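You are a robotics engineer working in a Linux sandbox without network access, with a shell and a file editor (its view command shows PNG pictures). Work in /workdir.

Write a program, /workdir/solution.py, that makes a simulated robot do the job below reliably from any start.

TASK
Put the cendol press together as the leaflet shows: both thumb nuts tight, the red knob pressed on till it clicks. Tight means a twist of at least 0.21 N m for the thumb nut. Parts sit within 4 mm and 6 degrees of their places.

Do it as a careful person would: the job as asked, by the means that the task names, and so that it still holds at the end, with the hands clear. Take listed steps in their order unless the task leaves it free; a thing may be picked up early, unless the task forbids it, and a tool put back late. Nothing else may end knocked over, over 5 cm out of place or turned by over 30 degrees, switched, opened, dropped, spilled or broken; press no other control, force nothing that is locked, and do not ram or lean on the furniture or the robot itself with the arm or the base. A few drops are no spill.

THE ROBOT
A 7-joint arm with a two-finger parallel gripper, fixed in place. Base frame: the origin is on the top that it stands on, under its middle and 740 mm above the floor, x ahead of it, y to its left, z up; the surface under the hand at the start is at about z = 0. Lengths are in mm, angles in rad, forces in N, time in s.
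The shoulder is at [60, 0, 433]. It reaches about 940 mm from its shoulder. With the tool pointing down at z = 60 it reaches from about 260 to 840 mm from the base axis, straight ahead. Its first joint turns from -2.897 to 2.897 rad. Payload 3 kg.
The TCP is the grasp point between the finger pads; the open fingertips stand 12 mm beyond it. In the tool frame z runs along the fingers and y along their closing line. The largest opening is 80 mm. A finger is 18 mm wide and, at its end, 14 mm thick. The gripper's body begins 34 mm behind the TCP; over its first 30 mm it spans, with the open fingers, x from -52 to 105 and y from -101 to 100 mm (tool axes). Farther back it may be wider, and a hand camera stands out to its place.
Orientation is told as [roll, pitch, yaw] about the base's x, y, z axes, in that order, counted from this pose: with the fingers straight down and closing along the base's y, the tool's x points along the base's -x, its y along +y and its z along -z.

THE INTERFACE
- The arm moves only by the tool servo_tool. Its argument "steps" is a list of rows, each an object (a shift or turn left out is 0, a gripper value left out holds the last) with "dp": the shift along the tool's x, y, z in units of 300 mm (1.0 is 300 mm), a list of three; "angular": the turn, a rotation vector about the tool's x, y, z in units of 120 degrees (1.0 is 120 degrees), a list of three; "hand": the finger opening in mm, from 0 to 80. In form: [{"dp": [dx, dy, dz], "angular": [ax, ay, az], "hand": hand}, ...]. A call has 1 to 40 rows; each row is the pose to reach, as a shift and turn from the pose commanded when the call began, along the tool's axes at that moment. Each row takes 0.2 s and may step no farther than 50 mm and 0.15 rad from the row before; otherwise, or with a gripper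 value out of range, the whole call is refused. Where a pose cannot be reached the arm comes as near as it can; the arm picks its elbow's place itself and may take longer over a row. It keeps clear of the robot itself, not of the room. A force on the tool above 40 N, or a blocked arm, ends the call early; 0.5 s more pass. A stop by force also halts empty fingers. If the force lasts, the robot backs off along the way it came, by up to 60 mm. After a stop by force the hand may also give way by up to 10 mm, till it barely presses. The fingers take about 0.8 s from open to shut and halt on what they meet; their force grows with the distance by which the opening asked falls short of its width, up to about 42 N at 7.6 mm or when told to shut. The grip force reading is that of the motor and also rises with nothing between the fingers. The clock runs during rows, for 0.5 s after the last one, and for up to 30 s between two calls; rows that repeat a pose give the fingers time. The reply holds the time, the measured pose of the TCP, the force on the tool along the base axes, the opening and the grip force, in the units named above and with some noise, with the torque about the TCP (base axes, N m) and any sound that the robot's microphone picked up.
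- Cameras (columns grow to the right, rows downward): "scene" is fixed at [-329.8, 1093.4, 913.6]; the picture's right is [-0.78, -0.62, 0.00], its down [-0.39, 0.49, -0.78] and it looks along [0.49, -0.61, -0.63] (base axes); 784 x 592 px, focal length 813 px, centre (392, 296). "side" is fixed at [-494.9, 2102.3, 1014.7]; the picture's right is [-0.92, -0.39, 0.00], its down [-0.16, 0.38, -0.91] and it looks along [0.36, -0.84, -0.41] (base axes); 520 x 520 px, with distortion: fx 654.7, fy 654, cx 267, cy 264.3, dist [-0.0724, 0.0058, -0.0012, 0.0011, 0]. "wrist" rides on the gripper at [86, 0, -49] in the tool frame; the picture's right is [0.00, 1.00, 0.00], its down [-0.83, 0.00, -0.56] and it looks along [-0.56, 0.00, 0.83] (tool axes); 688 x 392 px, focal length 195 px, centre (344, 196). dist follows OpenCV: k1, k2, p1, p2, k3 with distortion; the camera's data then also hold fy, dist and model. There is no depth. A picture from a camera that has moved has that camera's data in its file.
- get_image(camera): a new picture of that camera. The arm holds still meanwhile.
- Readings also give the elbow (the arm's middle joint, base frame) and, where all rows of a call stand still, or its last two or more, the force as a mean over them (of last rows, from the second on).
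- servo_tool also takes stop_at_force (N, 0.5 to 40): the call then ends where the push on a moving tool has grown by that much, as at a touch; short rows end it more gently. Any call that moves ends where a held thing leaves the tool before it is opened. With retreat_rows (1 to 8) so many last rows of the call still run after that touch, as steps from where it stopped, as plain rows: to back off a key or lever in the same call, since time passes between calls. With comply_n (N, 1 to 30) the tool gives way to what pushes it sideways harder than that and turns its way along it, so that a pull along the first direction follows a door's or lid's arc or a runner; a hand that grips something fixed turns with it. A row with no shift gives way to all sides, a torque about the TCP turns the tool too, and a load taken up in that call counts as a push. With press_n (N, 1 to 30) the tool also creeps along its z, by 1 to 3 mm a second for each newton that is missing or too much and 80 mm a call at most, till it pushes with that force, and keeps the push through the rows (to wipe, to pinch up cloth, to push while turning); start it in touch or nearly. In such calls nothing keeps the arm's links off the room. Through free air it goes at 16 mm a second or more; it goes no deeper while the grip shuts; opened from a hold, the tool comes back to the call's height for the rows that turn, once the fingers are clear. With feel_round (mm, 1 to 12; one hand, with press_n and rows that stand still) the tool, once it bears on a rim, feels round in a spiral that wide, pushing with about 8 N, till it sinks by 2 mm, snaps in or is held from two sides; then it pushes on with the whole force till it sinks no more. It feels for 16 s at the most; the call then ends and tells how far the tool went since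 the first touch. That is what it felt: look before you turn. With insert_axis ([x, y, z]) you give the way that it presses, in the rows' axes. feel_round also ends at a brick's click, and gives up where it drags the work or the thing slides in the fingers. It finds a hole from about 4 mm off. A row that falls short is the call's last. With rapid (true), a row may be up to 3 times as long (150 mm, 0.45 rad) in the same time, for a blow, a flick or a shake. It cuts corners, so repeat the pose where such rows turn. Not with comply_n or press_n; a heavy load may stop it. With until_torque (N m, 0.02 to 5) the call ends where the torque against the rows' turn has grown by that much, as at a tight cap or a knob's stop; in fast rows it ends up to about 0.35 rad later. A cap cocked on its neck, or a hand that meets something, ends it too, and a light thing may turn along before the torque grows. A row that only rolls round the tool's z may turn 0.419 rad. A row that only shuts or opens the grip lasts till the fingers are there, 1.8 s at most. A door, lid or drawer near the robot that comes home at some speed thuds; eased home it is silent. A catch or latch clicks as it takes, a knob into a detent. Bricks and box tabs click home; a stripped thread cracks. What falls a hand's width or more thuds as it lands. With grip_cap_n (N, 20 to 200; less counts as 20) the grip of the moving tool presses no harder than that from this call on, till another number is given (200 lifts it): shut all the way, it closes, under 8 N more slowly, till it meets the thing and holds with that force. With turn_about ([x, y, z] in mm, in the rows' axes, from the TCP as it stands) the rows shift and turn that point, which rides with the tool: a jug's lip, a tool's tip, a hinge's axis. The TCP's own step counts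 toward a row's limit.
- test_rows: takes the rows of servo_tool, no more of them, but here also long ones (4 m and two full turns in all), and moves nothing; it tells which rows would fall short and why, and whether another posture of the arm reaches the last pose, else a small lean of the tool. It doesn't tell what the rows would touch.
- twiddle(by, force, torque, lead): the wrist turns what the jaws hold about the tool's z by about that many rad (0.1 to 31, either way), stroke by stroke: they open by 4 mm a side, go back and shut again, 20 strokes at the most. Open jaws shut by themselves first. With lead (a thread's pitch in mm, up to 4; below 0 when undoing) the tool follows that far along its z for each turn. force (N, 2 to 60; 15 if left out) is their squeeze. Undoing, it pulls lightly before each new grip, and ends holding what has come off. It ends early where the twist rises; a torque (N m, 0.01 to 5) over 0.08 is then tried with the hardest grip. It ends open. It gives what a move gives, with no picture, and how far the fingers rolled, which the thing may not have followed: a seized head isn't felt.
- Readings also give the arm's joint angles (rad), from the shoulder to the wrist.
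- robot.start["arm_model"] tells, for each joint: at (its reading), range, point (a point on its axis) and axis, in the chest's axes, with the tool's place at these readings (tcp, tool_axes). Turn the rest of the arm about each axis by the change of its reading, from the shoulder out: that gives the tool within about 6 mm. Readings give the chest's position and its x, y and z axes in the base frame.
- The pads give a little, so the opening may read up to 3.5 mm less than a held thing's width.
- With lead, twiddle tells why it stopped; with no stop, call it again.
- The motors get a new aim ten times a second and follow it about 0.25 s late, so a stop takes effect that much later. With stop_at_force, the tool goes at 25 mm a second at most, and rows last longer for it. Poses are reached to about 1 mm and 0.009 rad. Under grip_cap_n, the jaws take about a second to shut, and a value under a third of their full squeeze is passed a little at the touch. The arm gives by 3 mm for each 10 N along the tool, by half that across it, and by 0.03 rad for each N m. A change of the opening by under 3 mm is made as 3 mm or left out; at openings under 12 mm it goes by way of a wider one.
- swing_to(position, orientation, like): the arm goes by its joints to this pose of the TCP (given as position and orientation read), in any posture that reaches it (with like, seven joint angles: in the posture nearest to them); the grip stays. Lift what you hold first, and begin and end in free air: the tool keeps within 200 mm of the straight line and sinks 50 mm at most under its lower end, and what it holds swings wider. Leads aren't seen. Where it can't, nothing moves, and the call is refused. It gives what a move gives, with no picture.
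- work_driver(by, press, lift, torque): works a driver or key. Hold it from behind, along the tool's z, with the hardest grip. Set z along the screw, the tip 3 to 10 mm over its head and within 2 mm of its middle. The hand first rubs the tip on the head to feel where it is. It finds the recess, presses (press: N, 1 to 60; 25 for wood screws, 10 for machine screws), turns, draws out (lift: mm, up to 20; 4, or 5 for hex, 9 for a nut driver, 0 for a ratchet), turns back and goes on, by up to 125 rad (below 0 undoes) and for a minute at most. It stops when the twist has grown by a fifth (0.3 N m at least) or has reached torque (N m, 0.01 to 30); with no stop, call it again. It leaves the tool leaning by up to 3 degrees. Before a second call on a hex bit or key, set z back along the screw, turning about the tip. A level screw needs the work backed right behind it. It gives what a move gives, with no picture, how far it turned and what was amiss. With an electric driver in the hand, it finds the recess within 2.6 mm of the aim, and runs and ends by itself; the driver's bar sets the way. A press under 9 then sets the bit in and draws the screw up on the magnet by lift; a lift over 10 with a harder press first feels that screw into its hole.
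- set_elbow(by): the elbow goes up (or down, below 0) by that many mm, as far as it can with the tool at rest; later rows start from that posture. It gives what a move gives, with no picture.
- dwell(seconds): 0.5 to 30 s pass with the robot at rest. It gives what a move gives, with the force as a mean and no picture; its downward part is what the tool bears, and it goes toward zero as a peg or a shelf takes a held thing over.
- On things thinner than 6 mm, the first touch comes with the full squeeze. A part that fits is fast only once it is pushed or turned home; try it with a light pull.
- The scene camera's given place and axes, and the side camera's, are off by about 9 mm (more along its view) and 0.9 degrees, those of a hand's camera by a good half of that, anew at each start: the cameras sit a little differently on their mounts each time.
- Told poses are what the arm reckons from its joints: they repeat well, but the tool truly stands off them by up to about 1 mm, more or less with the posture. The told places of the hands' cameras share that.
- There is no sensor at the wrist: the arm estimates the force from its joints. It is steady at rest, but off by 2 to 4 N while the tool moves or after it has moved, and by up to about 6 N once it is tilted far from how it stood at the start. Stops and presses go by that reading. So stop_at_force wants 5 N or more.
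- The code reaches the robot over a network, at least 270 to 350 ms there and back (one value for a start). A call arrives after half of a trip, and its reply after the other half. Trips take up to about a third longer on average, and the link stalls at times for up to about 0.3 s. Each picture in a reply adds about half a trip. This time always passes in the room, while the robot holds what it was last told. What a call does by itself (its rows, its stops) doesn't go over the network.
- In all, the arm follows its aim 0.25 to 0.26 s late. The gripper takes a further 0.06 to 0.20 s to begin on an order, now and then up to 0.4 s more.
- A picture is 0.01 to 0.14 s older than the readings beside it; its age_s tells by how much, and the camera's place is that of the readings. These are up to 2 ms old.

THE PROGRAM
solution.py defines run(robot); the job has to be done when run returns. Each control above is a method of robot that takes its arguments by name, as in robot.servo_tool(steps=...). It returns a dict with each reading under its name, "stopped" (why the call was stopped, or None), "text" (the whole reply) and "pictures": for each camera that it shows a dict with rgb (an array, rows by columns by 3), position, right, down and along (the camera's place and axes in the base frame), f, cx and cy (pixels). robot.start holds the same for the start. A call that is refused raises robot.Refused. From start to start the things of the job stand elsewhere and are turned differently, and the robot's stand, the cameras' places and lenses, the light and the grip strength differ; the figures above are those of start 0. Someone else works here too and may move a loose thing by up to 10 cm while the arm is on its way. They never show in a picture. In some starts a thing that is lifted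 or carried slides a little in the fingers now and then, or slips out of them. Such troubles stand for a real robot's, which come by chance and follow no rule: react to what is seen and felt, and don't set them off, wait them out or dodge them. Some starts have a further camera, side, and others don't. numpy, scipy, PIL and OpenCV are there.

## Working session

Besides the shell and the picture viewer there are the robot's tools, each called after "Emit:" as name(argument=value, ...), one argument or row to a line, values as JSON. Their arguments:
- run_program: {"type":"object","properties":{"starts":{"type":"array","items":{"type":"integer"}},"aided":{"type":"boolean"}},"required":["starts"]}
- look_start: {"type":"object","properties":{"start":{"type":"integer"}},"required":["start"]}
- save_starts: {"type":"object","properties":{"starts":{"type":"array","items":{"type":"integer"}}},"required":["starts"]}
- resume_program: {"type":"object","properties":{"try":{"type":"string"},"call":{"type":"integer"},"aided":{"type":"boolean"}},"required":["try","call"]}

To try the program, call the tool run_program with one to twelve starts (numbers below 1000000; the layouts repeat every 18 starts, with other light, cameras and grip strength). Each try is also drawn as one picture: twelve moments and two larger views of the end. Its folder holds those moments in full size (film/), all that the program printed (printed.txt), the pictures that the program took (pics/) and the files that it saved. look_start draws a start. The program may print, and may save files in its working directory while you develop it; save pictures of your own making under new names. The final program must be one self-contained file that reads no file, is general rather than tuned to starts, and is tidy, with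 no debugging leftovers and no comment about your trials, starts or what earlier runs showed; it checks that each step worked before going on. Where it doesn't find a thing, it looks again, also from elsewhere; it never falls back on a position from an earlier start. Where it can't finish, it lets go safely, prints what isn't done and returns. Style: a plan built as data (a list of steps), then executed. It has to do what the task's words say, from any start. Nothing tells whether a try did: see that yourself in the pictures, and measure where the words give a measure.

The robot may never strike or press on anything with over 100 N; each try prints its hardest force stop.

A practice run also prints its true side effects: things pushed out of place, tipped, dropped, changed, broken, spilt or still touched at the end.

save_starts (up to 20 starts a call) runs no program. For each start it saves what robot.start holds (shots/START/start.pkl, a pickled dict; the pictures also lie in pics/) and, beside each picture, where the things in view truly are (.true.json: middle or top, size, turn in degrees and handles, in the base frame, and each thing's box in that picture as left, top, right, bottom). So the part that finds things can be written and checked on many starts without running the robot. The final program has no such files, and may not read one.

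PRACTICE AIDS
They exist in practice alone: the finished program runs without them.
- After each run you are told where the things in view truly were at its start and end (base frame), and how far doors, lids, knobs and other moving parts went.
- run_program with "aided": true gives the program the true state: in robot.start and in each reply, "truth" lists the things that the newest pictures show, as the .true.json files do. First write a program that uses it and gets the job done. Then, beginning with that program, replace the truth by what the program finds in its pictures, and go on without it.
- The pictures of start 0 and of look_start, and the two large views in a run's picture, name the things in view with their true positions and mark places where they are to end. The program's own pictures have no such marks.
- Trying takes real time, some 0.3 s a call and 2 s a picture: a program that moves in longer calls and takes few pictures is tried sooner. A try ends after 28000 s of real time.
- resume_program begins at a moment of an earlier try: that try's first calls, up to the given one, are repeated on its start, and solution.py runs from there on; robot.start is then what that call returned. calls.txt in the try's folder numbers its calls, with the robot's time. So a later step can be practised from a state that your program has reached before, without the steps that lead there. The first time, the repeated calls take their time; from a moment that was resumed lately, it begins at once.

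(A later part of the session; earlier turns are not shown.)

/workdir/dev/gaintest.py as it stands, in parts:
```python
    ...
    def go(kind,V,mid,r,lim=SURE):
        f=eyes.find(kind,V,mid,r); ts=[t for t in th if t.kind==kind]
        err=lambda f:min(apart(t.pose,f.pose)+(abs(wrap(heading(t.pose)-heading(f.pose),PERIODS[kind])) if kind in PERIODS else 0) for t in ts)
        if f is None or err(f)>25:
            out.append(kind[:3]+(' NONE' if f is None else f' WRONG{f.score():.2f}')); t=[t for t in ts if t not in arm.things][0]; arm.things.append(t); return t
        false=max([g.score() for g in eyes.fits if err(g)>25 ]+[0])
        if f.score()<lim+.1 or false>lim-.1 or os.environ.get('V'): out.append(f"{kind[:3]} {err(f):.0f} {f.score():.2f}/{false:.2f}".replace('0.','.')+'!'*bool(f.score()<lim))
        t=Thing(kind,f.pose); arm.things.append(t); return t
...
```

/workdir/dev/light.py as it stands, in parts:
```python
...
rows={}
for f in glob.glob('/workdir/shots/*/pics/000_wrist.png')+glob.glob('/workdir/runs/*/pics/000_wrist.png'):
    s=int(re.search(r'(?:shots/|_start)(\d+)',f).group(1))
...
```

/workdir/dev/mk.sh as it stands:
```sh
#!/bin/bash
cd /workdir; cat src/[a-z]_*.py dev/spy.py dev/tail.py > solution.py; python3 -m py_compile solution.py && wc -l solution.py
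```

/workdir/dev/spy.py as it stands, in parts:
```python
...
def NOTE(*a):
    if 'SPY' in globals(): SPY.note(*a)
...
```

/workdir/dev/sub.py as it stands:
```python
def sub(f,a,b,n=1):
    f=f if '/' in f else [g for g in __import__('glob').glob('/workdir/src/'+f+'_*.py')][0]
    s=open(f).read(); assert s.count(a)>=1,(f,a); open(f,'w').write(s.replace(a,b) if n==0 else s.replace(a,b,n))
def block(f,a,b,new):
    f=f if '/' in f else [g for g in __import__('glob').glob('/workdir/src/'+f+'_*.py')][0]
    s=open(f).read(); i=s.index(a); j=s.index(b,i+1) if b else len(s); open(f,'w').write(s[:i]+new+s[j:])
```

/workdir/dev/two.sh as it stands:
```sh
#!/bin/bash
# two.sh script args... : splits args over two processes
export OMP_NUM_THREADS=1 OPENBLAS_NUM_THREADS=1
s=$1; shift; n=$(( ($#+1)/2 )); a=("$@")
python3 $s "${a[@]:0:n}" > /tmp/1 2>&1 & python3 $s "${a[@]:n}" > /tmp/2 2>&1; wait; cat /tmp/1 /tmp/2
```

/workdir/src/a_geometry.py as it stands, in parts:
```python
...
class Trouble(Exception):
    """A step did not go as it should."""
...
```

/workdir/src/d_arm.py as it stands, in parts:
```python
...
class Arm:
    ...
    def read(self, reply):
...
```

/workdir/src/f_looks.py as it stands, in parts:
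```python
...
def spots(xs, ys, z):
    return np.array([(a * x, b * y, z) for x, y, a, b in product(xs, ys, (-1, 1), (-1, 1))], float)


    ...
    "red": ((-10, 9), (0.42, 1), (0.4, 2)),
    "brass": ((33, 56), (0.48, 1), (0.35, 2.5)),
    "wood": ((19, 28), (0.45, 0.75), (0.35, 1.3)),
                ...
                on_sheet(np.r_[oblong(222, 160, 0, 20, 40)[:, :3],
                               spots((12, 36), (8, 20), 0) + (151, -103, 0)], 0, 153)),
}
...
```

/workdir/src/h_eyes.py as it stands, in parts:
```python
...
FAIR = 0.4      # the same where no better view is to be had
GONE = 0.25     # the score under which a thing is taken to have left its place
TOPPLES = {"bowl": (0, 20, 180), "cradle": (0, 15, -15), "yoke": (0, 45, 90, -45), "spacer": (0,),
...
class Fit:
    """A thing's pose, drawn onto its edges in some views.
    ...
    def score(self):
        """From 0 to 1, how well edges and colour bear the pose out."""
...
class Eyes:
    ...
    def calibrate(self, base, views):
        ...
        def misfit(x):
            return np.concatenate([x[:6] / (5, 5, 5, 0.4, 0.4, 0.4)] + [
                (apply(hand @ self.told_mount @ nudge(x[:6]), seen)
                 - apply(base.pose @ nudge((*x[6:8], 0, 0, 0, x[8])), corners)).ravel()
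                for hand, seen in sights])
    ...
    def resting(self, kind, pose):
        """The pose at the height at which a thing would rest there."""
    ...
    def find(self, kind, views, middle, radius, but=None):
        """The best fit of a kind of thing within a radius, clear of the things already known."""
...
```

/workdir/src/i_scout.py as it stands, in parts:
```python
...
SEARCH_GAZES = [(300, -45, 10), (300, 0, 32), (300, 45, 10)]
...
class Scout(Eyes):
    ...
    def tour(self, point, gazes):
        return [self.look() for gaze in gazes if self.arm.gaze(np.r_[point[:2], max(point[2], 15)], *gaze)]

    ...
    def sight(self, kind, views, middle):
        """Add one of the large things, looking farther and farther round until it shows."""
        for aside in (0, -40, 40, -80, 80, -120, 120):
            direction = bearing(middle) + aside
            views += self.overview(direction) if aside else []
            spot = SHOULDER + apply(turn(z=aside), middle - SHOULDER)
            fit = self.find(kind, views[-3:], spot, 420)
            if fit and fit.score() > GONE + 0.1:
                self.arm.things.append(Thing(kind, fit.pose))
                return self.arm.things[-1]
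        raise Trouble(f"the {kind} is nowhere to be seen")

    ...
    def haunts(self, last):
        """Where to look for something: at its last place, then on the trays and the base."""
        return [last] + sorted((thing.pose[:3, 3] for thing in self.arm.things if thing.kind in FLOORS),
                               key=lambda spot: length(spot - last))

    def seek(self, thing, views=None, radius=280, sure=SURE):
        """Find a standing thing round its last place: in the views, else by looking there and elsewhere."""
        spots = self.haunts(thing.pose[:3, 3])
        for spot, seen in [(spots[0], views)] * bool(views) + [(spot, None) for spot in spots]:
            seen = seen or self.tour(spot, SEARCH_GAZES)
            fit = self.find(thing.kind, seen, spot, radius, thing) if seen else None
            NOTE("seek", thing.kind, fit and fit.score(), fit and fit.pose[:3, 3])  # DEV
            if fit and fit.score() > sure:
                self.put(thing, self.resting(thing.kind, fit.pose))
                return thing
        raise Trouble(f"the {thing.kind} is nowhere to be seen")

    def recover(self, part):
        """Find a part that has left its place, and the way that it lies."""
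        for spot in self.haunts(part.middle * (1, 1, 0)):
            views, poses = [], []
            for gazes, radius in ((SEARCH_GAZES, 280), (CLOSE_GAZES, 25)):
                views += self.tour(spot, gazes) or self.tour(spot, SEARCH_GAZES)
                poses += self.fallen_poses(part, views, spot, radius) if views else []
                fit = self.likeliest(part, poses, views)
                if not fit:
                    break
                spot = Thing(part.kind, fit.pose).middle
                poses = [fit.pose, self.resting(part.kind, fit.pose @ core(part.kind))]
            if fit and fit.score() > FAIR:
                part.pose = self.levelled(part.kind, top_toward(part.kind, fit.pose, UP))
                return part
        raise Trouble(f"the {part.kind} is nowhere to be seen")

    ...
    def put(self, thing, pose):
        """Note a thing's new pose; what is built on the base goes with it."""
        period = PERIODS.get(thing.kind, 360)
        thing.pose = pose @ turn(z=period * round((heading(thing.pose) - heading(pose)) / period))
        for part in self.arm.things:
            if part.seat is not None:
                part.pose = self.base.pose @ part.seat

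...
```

```bash
cd /workdir && python3 - <<'EOF'
exec(open('dev/sub.py').read())
sub('h','''x[:6] / (5, 5, 5, 0.4, 0.4, 0.4)] + [''','''x[:6] / (5, 5, 5, 0.4, 0.4, 0.4) * (8 / len(sights)) ** 1.5] + [''')
sub('f','''spots((12, 36), (8, 20), 0) + (151, -103, 0)]''','''spots((6, 20, 34), (4, 11, 18), 0) + (151, -103, 0)]''')
EOF
S="54 56 57 58 59 60 61 62 63 64 65 66 67 68 69 70 71 82 83 84 85 86 87 88 89"; V=1 T=0 dev/two.sh dev/gaintest.py $S | cut -d'|' -f1-4;  T=250 dev/two.sh dev/gaintest.py $S
```

```text
54 g1.0 [1. 1. 1.] bas 8 .70/.00|lea 6 .68/.00|blu 10 .70/.00|rib 5 .70/.00
56 g1.0 [1. 1. 1.] bas 3 .72/.00|lea 2 .54/.19|blu 3 .65/.00|rib 4 .58/.15
57 g1.0 [1. 1. 1.] bas 4 .80/.00|lea 1 .61/.00|blu 6 .75/.00|rib 2 .77/.00
58 g1.0 [1. 1. 1.] bas 2 .84/.00|lea 1 .62/.00|blu 4 .67/.00|rib 5 .73/.00
59 g1.0 [1. 1. 1.] bas 9 .83/.00|lea 9 .68/.00|blu 6 .79/.00|rib 5 .72/.00
60 g1.0 [1. 1. 1.] bas 8 .86/.00|lea 9 .63/.00|blu 7 .69/.00|rib 6 .77/.00
61 g1.0 [1. 1. 1.] bas 4 .58/.11|lea 1 .55/.26|blu 10 .65/.00|rib 4 .70/.00
62 g1.0 [1. 1. 1.] bas 5 .77/.00|lea 7 .57/.50|blu 2 .73/.00|rib 2 .75/.00
63 g1.0 [1. 1. 1.] bas 2 .71/.00|lea 6 .58/.23|blu 4 .73/.00|rib 7 .62/.00
64 g1.0 [1. 1. 1.] bas 3 .76/.00|lea 3 .72/.00|blu 3 .69/.00|rib 3 .76/.00
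65 g1.0 [1. 1. 1.] bas 6 .87/.00|lea 7 .55/.22|blu 7 .76/.00|rib 7 .82/.00
66 g1.0 [1. 1. 1.] bas 6 .63/.00|lea 7 .67/.00|blu 4 .70/.00|rib 5 .58/.22
67 g1.0 [1. 1. 1.] bas 4 .71/.00|lea 3 .71/.00|blu 3 .68/.00|rib 1 .78/.00
68 g1.0 [1. 1. 1.] bas 3 .68/.00|lea 6 .58/.16|blu 4 .77/.00|rib 8 .75/.00
69 g1.0 [1. 1. 1.] bas 6 .70/.00|lea 7 .61/.00|blu 8 .74/.00|rib 7 .56/.08
70 g1.0 [1. 1. 1.] bas 6 .53/.14|lea 4 .61/.00|blu 6 .64/.00|rib 5 .62/.00
71 g1.0 [1. 1. 1.] bas 6 .76/.00|lea 3 .51/.22|blu 7 .61/.00|rib 8 .67/.00
82 g1.0 [1. 1. 1.] bas 5 .61/.00|lea 14 .53/.23|blu 10 .64/.00|rib 10 .59/.20
83 g1.0 [1. 1. 1.] bas 7 .78/.00|lea 1 .62/.00|blu 4 .77/.00|rib 4 .69/.00
84 g1.0 [1. 1. 1.] bas 7 .66/.00|lea 8 .65/.00|blu 7 .69/.00|rib 10 .80/.00
85 g1.0 [1. 1. 1.] bas 7 .79/.00|lea 5 .68/.00|blu 8 .71/.00|rib 9 .82/.00
86 g1.0 [1. 1. 1.] bas 4 .67/.00|lea 5 .58/.17|blu 2 .81/.00|rib 5 .69/.00
87 g1.0 [1. 1. 1.] bas 10 .77/.00|lea 11 .56/.21|blu 7 .70/.00|rib 8 .72/.00
88 g1.0 [1. 1. 1.] bas 4 .66/.00|lea 3 .65/.00|blu 4 .68/.00|rib 3 .77/.00
89 g1.0 [1. 1. 1.] bas 7 .72/.00|lea 1 .63/.00|blu 8 .67/.00|rib 6 .65/.00
54 g1.6 [0.97 0.97 0.97] lea WRONG0.26 cal0.2
56 g1.7 [0.96 0.96 0.96] lea 2 .36/.15|rib 6 .38/.10|sie 1 .53/.08|kno 1 .59/.05|plu 1 .58/.11|nut 0 .39/.00! cal0.2
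57 g1.9 [0.96 0.95 0.94] lea 5 .41/.16|rib WRONG0.09|nut 2 .48/.00! cal0.1
58 g1.7 [0.96 0.95 0.95]  cal0.0
59 g1.7 [0.93 0.93 0.92]  cal0.0
60 g2.1 [0.96 0.96 0.96] lea WRONG0.23|kno 1 .55/.07|nut 0 .59/.00 cal0.1
61 g1.4 [0.96 0.95 0.94] lea 3 .50/.26 cal0.0
62 g1.6 [0.95 1.02 1.02] bas WRONG0.10 cal0.1
63 g1.9 [0.97 0.96 0.95]  cal0.0
64 g1.9 [0.97 0.97 0.95]  cal0.0
65 g1.4 [0.92 0.91 0.89]  cal0.0
66 g1.9 [0.95 0.93 0.92] kno 1 .59/.05 cal0.3
67 g1.6 [0.97 0.97 0.97] lea WRONG0.17|sie 0 .59/.09 cal0.1
68 g2.1 [0.95 0.94 0.94] lea 9 .40/.14|sie 1 .43/.11!|kno 0 .59/.05|plu 1 .45/.19!|bar 0 .51/.15|nut 1 .50/.01 cal0.2
69 g1.8 [0.98 0.98 0.98] lea WRONG0.22|sie 0 .57/.13|kno 1 .59/.04|nut 0 .44/.00! cal0.1
70 g1.6 [1.   0.99 0.99] sie 1 .50/.08|kno 0 .57/.03|plu 1 .53/.06|bar 1 .54/.18 cal0.1
71 g1.6 [0.94 0.94 0.93] kno 1 .57/.04 cal0.1
82 g1.8 [0.98 0.98 0.98] lea 15 .43/.18|sie 2 .55/.13|kno 1 .59/.07|plu 0 .55/.10 cal0.1
83 g1.8 [0.96 0.97 0.98] lea 1 .54/.25|nut 1 .56/.00 cal0.0
84 g1.5 [0.97 0.96 0.96] nut 1 .60/.01 cal0.1
85 g1.5 [0.97 0.97 0.97]  cal0.0
86 g1.6 [0.92 0.93 0.93] nut 1 .57/.00 cal0.1
87 g1.6 [0.88 0.87 0.86] rib WRONG0.15 cal0.0
88 g1.7 [0.98 0.98 0.98] sie 2 .55/.12|kno 1 .56/.05|plu 1 .54/.05|bar 1 .60/.24 cal0.1
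89 g1.8 [0.91 0.92 0.91] nut 1 .60/.01 cal0.1
```

```bash
cd /workdir && python3 - <<'EOF'
exec(open('dev/sub.py').read())
block('i','''        spots = self.haunts(thing.pose[:3, 3])
        for spot, seen''','''    def recover(''','''        spots, fits = self.haunts(thing.pose[:3, 3]), []
        for spot, seen in [(spots[0], views)] * bool(views) + [(spot, None) for spot in spots]:
            seen = seen or self.tour(spot, SEARCH_GAZES)
            fit = self.find(thing.kind, seen, spot, radius, thing) if seen else None
            NOTE("seek", thing.kind, fit and fit.score(), fit and fit.pose[:3, 3])  # DEV
            if fit and fit.score() > FAINT:
                fits.append(fit)
                if fit.score() > sure:
                    break
        if not fits:
            raise Trouble(f"the {thing.kind} is nowhere to be seen")
        self.put(thing, self.resting(thing.kind, max(fits, key=Fit.score).pose))
        return thing

''')
sub('h','''GONE = 0.25 ''','''FAINT = 0.35    # the same for a large thing, or where no other place shows a better one
GONE = 0.25 ''')
sub('i','GONE + 0.1','FAINT',0)
sub('dev/gaintest.py','''{f.score():.2f}/{false:.2f}"''','''{f.score():.2f}/{false:.2f} q{f.quality:.2f} n{f.count}"''')
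EOF
grep -n "GONE + " src/*; T=235 dev/two.sh dev/gaintest.py 56 57 68 69 70 88
```

```text
56 g1.6 [0.97 0.97 0.97] lea 3 .43/.15 q.48 n422|sie 0 .56/.11 q.68 n390|nut 0 .40/.00 q.72 n176! cal0.1
57 g1.7 [0.97 0.96 0.96] nut 2 .49/.02 q.68 n176! cal0.1
68 g2.0 [0.97 0.97 0.97] sie 2 .46/.10 q.53 n390!|plu 0 .47/.14 q.52 n282!|bar 0 .55/.18 q.61 n380|nut 1 .47/.02 q.54 n174! cal0.2
69 g1.6 [0.99 0.99 0.99] lea WRONG0.23|sie 0 .59/.14 q.69 n389|nut 1 .48/.01 q.71 n175! cal0.2
70 g1.5 [1. 1. 1.] sie 1 .52/.08 q.59 n391|kno 0 .58/.03 q.60 n245|plu 0 .58/.05 q.63 n282|bar 1 .54/.16 q.55 n318 cal0.1
88 g1.6 [0.99 0.99 0.99] sie 2 .57/.11 q.65 n390|kno 1 .56/.05 q.60 n244|plu 1 .58/.06 q.63 n282|bar 1 .60/.25 q.62 n318 cal0.1
```

```bash
cd /workdir && sed -i 's/"brass": ((33, 56), (0.48, 1), (0.35, 2.5))/"brass": ((33, 56), (0.48, 1), (0.35, 3.3))/' src/f_looks.py && T=235 dev/two.sh dev/gaintest.py 56 57 68 69 70 88; dev/mk.sh; python3 - <<'EOF'
import re
t=open('/workdir/runs/067_start102/printed.txt').read(); print(t)
EOF
wc -l runs/067_start102/calls.txt; ls runs/067_start102/pics | grep png | tr '\n' ' ' | sed 's/_wrist.png//g'
```

```text
56 g1.6 [0.97 0.97 0.97] lea 3 .43/.15 q.48 n422|sie 0 .56/.11 q.68 n390|nut 0 .53/.01 q.72 n176 cal0.1
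57 g1.7 [0.97 0.96 0.96] nut 1 .57/.01 q.66 n176 cal0.1
68 g2.0 [0.97 0.97 0.97] sie 2 .47/.08 q.53 n390!|plu 0 .47/.14 q.52 n282!|bar 0 .55/.18 q.61 n380|nut 1 .58/.01 q.61 n174 cal0.2
69 g1.6 [0.99 0.99 0.99] lea WRONG0.23|nut 0 .59/.00 q.71 n177 cal0.2
70 g1.5 [1. 1. 1.] sie 1 .54/.09 q.59 n391|kno 0 .58/.03 q.60 n245|plu 0 .58/.05 q.63 n282|bar 1 .54/.16 q.55 n318 cal0.1
88 g1.6 [0.99 0.99 0.99] sie 2 .58/.11 q.65 n390|kno 1 .56/.05 q.60 n244|plu 1 .58/.06 q.63 n282|bar 1 .60/.25 q.62 n318 cal0.1
2161 solution.py
The bowl is in place.
The cradle is in place.
Attempt 1 at the spacer: the spacer has slid too far in the fingers.
The spacer is in place.
The spacer is in place.
The sieve is in place.
Attempt 1 at the barrel: the hand has no room at the barrel.
The barrel is in place.
The plunger is in place.
The lid is in place.
The yoke is in place.
The nut withstands 0.50 N m.
The nut is in place.
The nut withstands 0.48 N m.
The nut is in place.
The knob has clicked.
The knob is in place.
The press is assembled.

955 runs/067_start102/calls.txt
000_scene.png 000_side.png 000 003 006 008 011 013 016 018 021 025 028 030 033 035 038 043 046 050 052 057 064 066 072 076 083 085 090 092 096 099 1001 1004 1017 1018 104 109 112 125 133 145 148 154 156 159 161 166 168 178 181 183 186 192 197 199 202 204 209 213 215 225 234 243 245 250 252 255 257 261 266 268 272 279 288 290 295 297 301 303 306 311 313 316 318 322 326 328 332 341 348 350 352 355 357 359 362 365 370 372 375 377 381 385 387 394 397 403 405 410 412 415 417 421 424 426 435 441 448 450 454 457 460 463 467 471 473 476 479 482 485 491 493 498 500 503 509 511 513 518 524 529 537 539 542 544 548 552 554 564 572 574 577 583 585 589 591 594 596 601 604 606 609 612 778 780 784 786 789 791 795 798 800 807 810 975 977 981 983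 986 988 992 996 998 
```

Emit:
run_program(
  starts=[105,1048,102],
  aided=true,
)

```text
start 105: the program ran to its end; ended at 1580 s after 844 calls; force stops 0; side effects: none; picture: runs/071_start105/film.png
truly, at the start (base frame, mm): press base middle [347.0, -103.0, 89.0], turned 58.0 degrees; enamel bowl middle [509.0, 21.0, 24.0], turned -135.0 degrees; spacer middle [247.0, -266.0, 41.0], turned -135.0 degrees; spacer middle [140.0, -371.0, 41.0], turned -135.0 degrees; cradle plate middle [126.0, -249.0, 23.0], turned -135.0 degrees; yoke bar middle [74.0, -197.0, 25.0], turned -135.0 degrees; sieve cup middle [514.0, 217.0, 15.0], turned -135.0 degrees; barrel middle [627.0, 104.0, 34.0], turned -135.0 degrees; plunger middle [535.0, 134.0, 78.0], turned -147.0 degrees; barrel lid middle [456.0, 159.0, 12.0], turned -135.0 degrees; thumb nut middle [214.0, -299.0, 12.0], turned -135.0 degrees; thumb nut middle [174.0, -338.0, 12.0], turned -135.0 degrees; palm knob middle [371.0, 116.0, 20.0], turned -18.0 degrees; draining tray middle [509.0, 106.0, 7.0], turned -135.0 degrees; cendol press leaflet middle [510.0, -259.0, 133.0], turned -132.0 degrees; green napkin middle [692.0, 285.0, 15.0], its own corners [[657.0, 290.0, 1.0], [660.0, 330.0, 30.0], [691.0, 371.0, 3.0], [707.0, 164.0, 1.0]], 29% lying open
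truly, at the end (base frame, mm): press base middle [347.0, -103.0, 89.0], turned 57.0 degrees; enamel bowl middle [347.0, -103.0, 38.0], turned -149.0 degrees; spacer middle [306.0, -168.0, 115.0], turned -119.0 degrees; spacer middle [388.0, -39.0, 115.0], turned -89.0 degrees; cradle plate middle [348.0, -104.0, 74.0], turned -123.0 degrees; yoke bar middle [347.0, -104.0, 158.0], turned 57.0 degrees; sieve cup middle [348.0, -104.0, 82.0], turned 52.0 degrees; barrel middle [348.0, -104.0, 112.0], turned -78.0 degrees; plunger middle [348.0, -104.0, 156.0], turned 161.0 degrees; barrel lid middle [348.0, -104.0, 144.0], turned -178.0 degrees; thumb nut middle [306.0, -167.0, 172.0], turned -72.0 degrees; thumb nut middle [388.0, -39.0, 172.0], turned -142.0 degrees; palm knob middle [348.0, -104.0, 238.0], turned 29.0 degrees; cendol press leaflet middle [510.0, -259.0, 133.0], turned -132.0 degrees
The nut withstands 0.42 N m.
The nut withstands 0.42 N m.
The press is assembled.

start 1048: the program ran to its end; ended at 1605 s after 894 calls; force stops 0; side effects: none; picture: runs/071_start1048/film.png
truly, at the start (base frame, mm): press base middle [263.0, 277.0, 89.0], turned -95.0 degrees; enamel bowl middle [345.0, 475.0, 24.0], turned -90.0 degrees; spacer middle [332.0, 95.0, 41.0], turned -13.0 degrees; spacer middle [337.0, -73.0, 41.0], turned -71.0 degrees; cradle plate middle [258.0, 20.0, 23.0], turned -93.0 degrees; yoke bar middle [185.0, 24.0, 25.0], turned -93.0 degrees; sieve cup middle [210.0, 617.0, 15.0], turned -90.0 degrees; barrel middle [370.0, 617.0, 34.0], turned -90.0 degrees; plunger middle [290.0, 617.0, 78.0], turned -90.0 degrees; barrel lid middle [210.0, 535.0, 12.0], turned -90.0 degrees; thumb nut middle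 [356.0, 43.0, 12.0], turned -93.0 degrees; thumb nut middle [331.0, -11.0, 12.0], turned 137.0 degrees; palm knob middle [231.0, 466.0, 20.0], turned 115.0 degrees; cendol press leaflet middle [546.0, 273.0, 133.0], turned -88.0 degrees; ribbed tray middle [280.0, 19.0, 10.0], turned -93.0 degrees
truly, at the end (base frame, mm): press base middle [263.0, 277.0, 89.0], turned -95.0 degrees; enamel bowl middle [263.0, 277.0, 38.0], turned -124.0 degrees; spacer middle [256.0, 201.0, 115.0], turned -18.0 degrees; spacer middle [270.0, 352.0, 115.0], turned -7.0 degrees; cradle plate middle [264.0, 277.0, 74.0], turned -95.0 degrees; yoke bar middle [263.0, 277.0, 158.0], turned -95.0 degrees; sieve cup middle [264.0, 277.0, 82.0], turned -65.0 degrees; barrel middle [264.0, 277.0, 112.0], turned -15.0 degrees; plunger middle [264.0, 277.0, 156.0], turned -174.0 degrees; barrel lid middle [263.0, 277.0, 144.0], turned -162.0 degrees; thumb nut middle [256.0, 201.0, 172.0], turned -81.0 degrees; thumb nut middle [270.0, 353.0, 172.0], turned 162.0 degrees; palm knob middle [264.0, 277.0, 238.0], turned 80.0 degrees; cendol press leaflet middle [546.0, 273.0, 133.0], turned -88.0 degrees
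The nut withstands 0.42 N m.
The nut withstands 0.36 N m.
The press is assembled.

start 102: the program ran to its end; ended at 1866 s after 944 calls; force stops 0; side effects: none; picture: runs/071_start102/film.png
truly, at the start (base frame, mm): press base middle [319.0, 330.0, 89.0], turned 29.0 degrees; enamel bowl middle [353.0, 546.0, 24.0], turned -51.0 degrees; spacer middle [328.0, 148.0, 41.0], turned -122.0 degrees; spacer middle [357.0, -14.0, 41.0], turned -87.0 degrees; cradle plate middle [256.0, 56.0, 23.0], turned -87.0 degrees; yoke bar middle [183.0, 52.0, 25.0], turned -87.0 degrees; sieve cup middle [209.0, 674.0, 15.0], turned -163.0 degrees; barrel middle [391.0, 678.0, 34.0], turned -86.0 degrees; plunger middle [307.0, 663.0, 78.0], turned 22.0 degrees; barrel lid middle [237.0, 586.0, 12.0], turned -86.0 degrees; thumb nut middle [331.0, 82.0, 12.0], turned 61.0 degrees; thumb nut middle [354.0, 33.0, 12.0], turned -87.0 degrees; palm knob middle [227.0, 511.0, 20.0], turned -114.0 degrees; cendol press leaflet middle [566.0, 339.0, 133.0], turned -89.0 degrees; ribbed tray middle [278.0, 57.0, 10.0], turned -87.0 degrees
truly, at the end (base frame, mm): press base middle [319.0, 330.0, 89.0], turned 29.0 degrees; enamel bowl middle [319.0, 331.0, 38.0], turned 180.0 degrees; spacer middle [253.0, 293.0, 115.0], turned -100.0 degrees; spacer middle [385.0, 367.0, 115.0], turned -14.0 degrees; cradle plate middle [319.0, 331.0, 74.0], turned 29.0 degrees; yoke bar middle [319.0, 331.0, 158.0], turned -151.0 degrees; sieve cup middle [319.0, 331.0, 82.0], turned -174.0 degrees; barrel middle [320.0, 331.0, 112.0], turned -167.0 degrees; plunger middle [319.0, 330.0, 156.0], turned -46.0 degrees; barrel lid middle [320.0, 331.0,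 144.0], turned -156.0 degrees; thumb nut middle [253.0, 293.0, 172.0], turned 74.0 degrees; thumb nut middle [385.0, 368.0, 172.0], turned -55.0 degrees; palm knob middle [319.0, 330.0, 238.0], turned -115.0 degrees; cendol press leaflet middle [566.0, 339.0, 133.0], turned -89.0 degrees
Attempt 1 at the barrel: the hand has no room at the barrel.
The nut withstands 0.49 N m.
Attempt 1 at the nut: the part slipped out of the fingers.
The nut withstands 0.50 N m.
The press is assembled.
```

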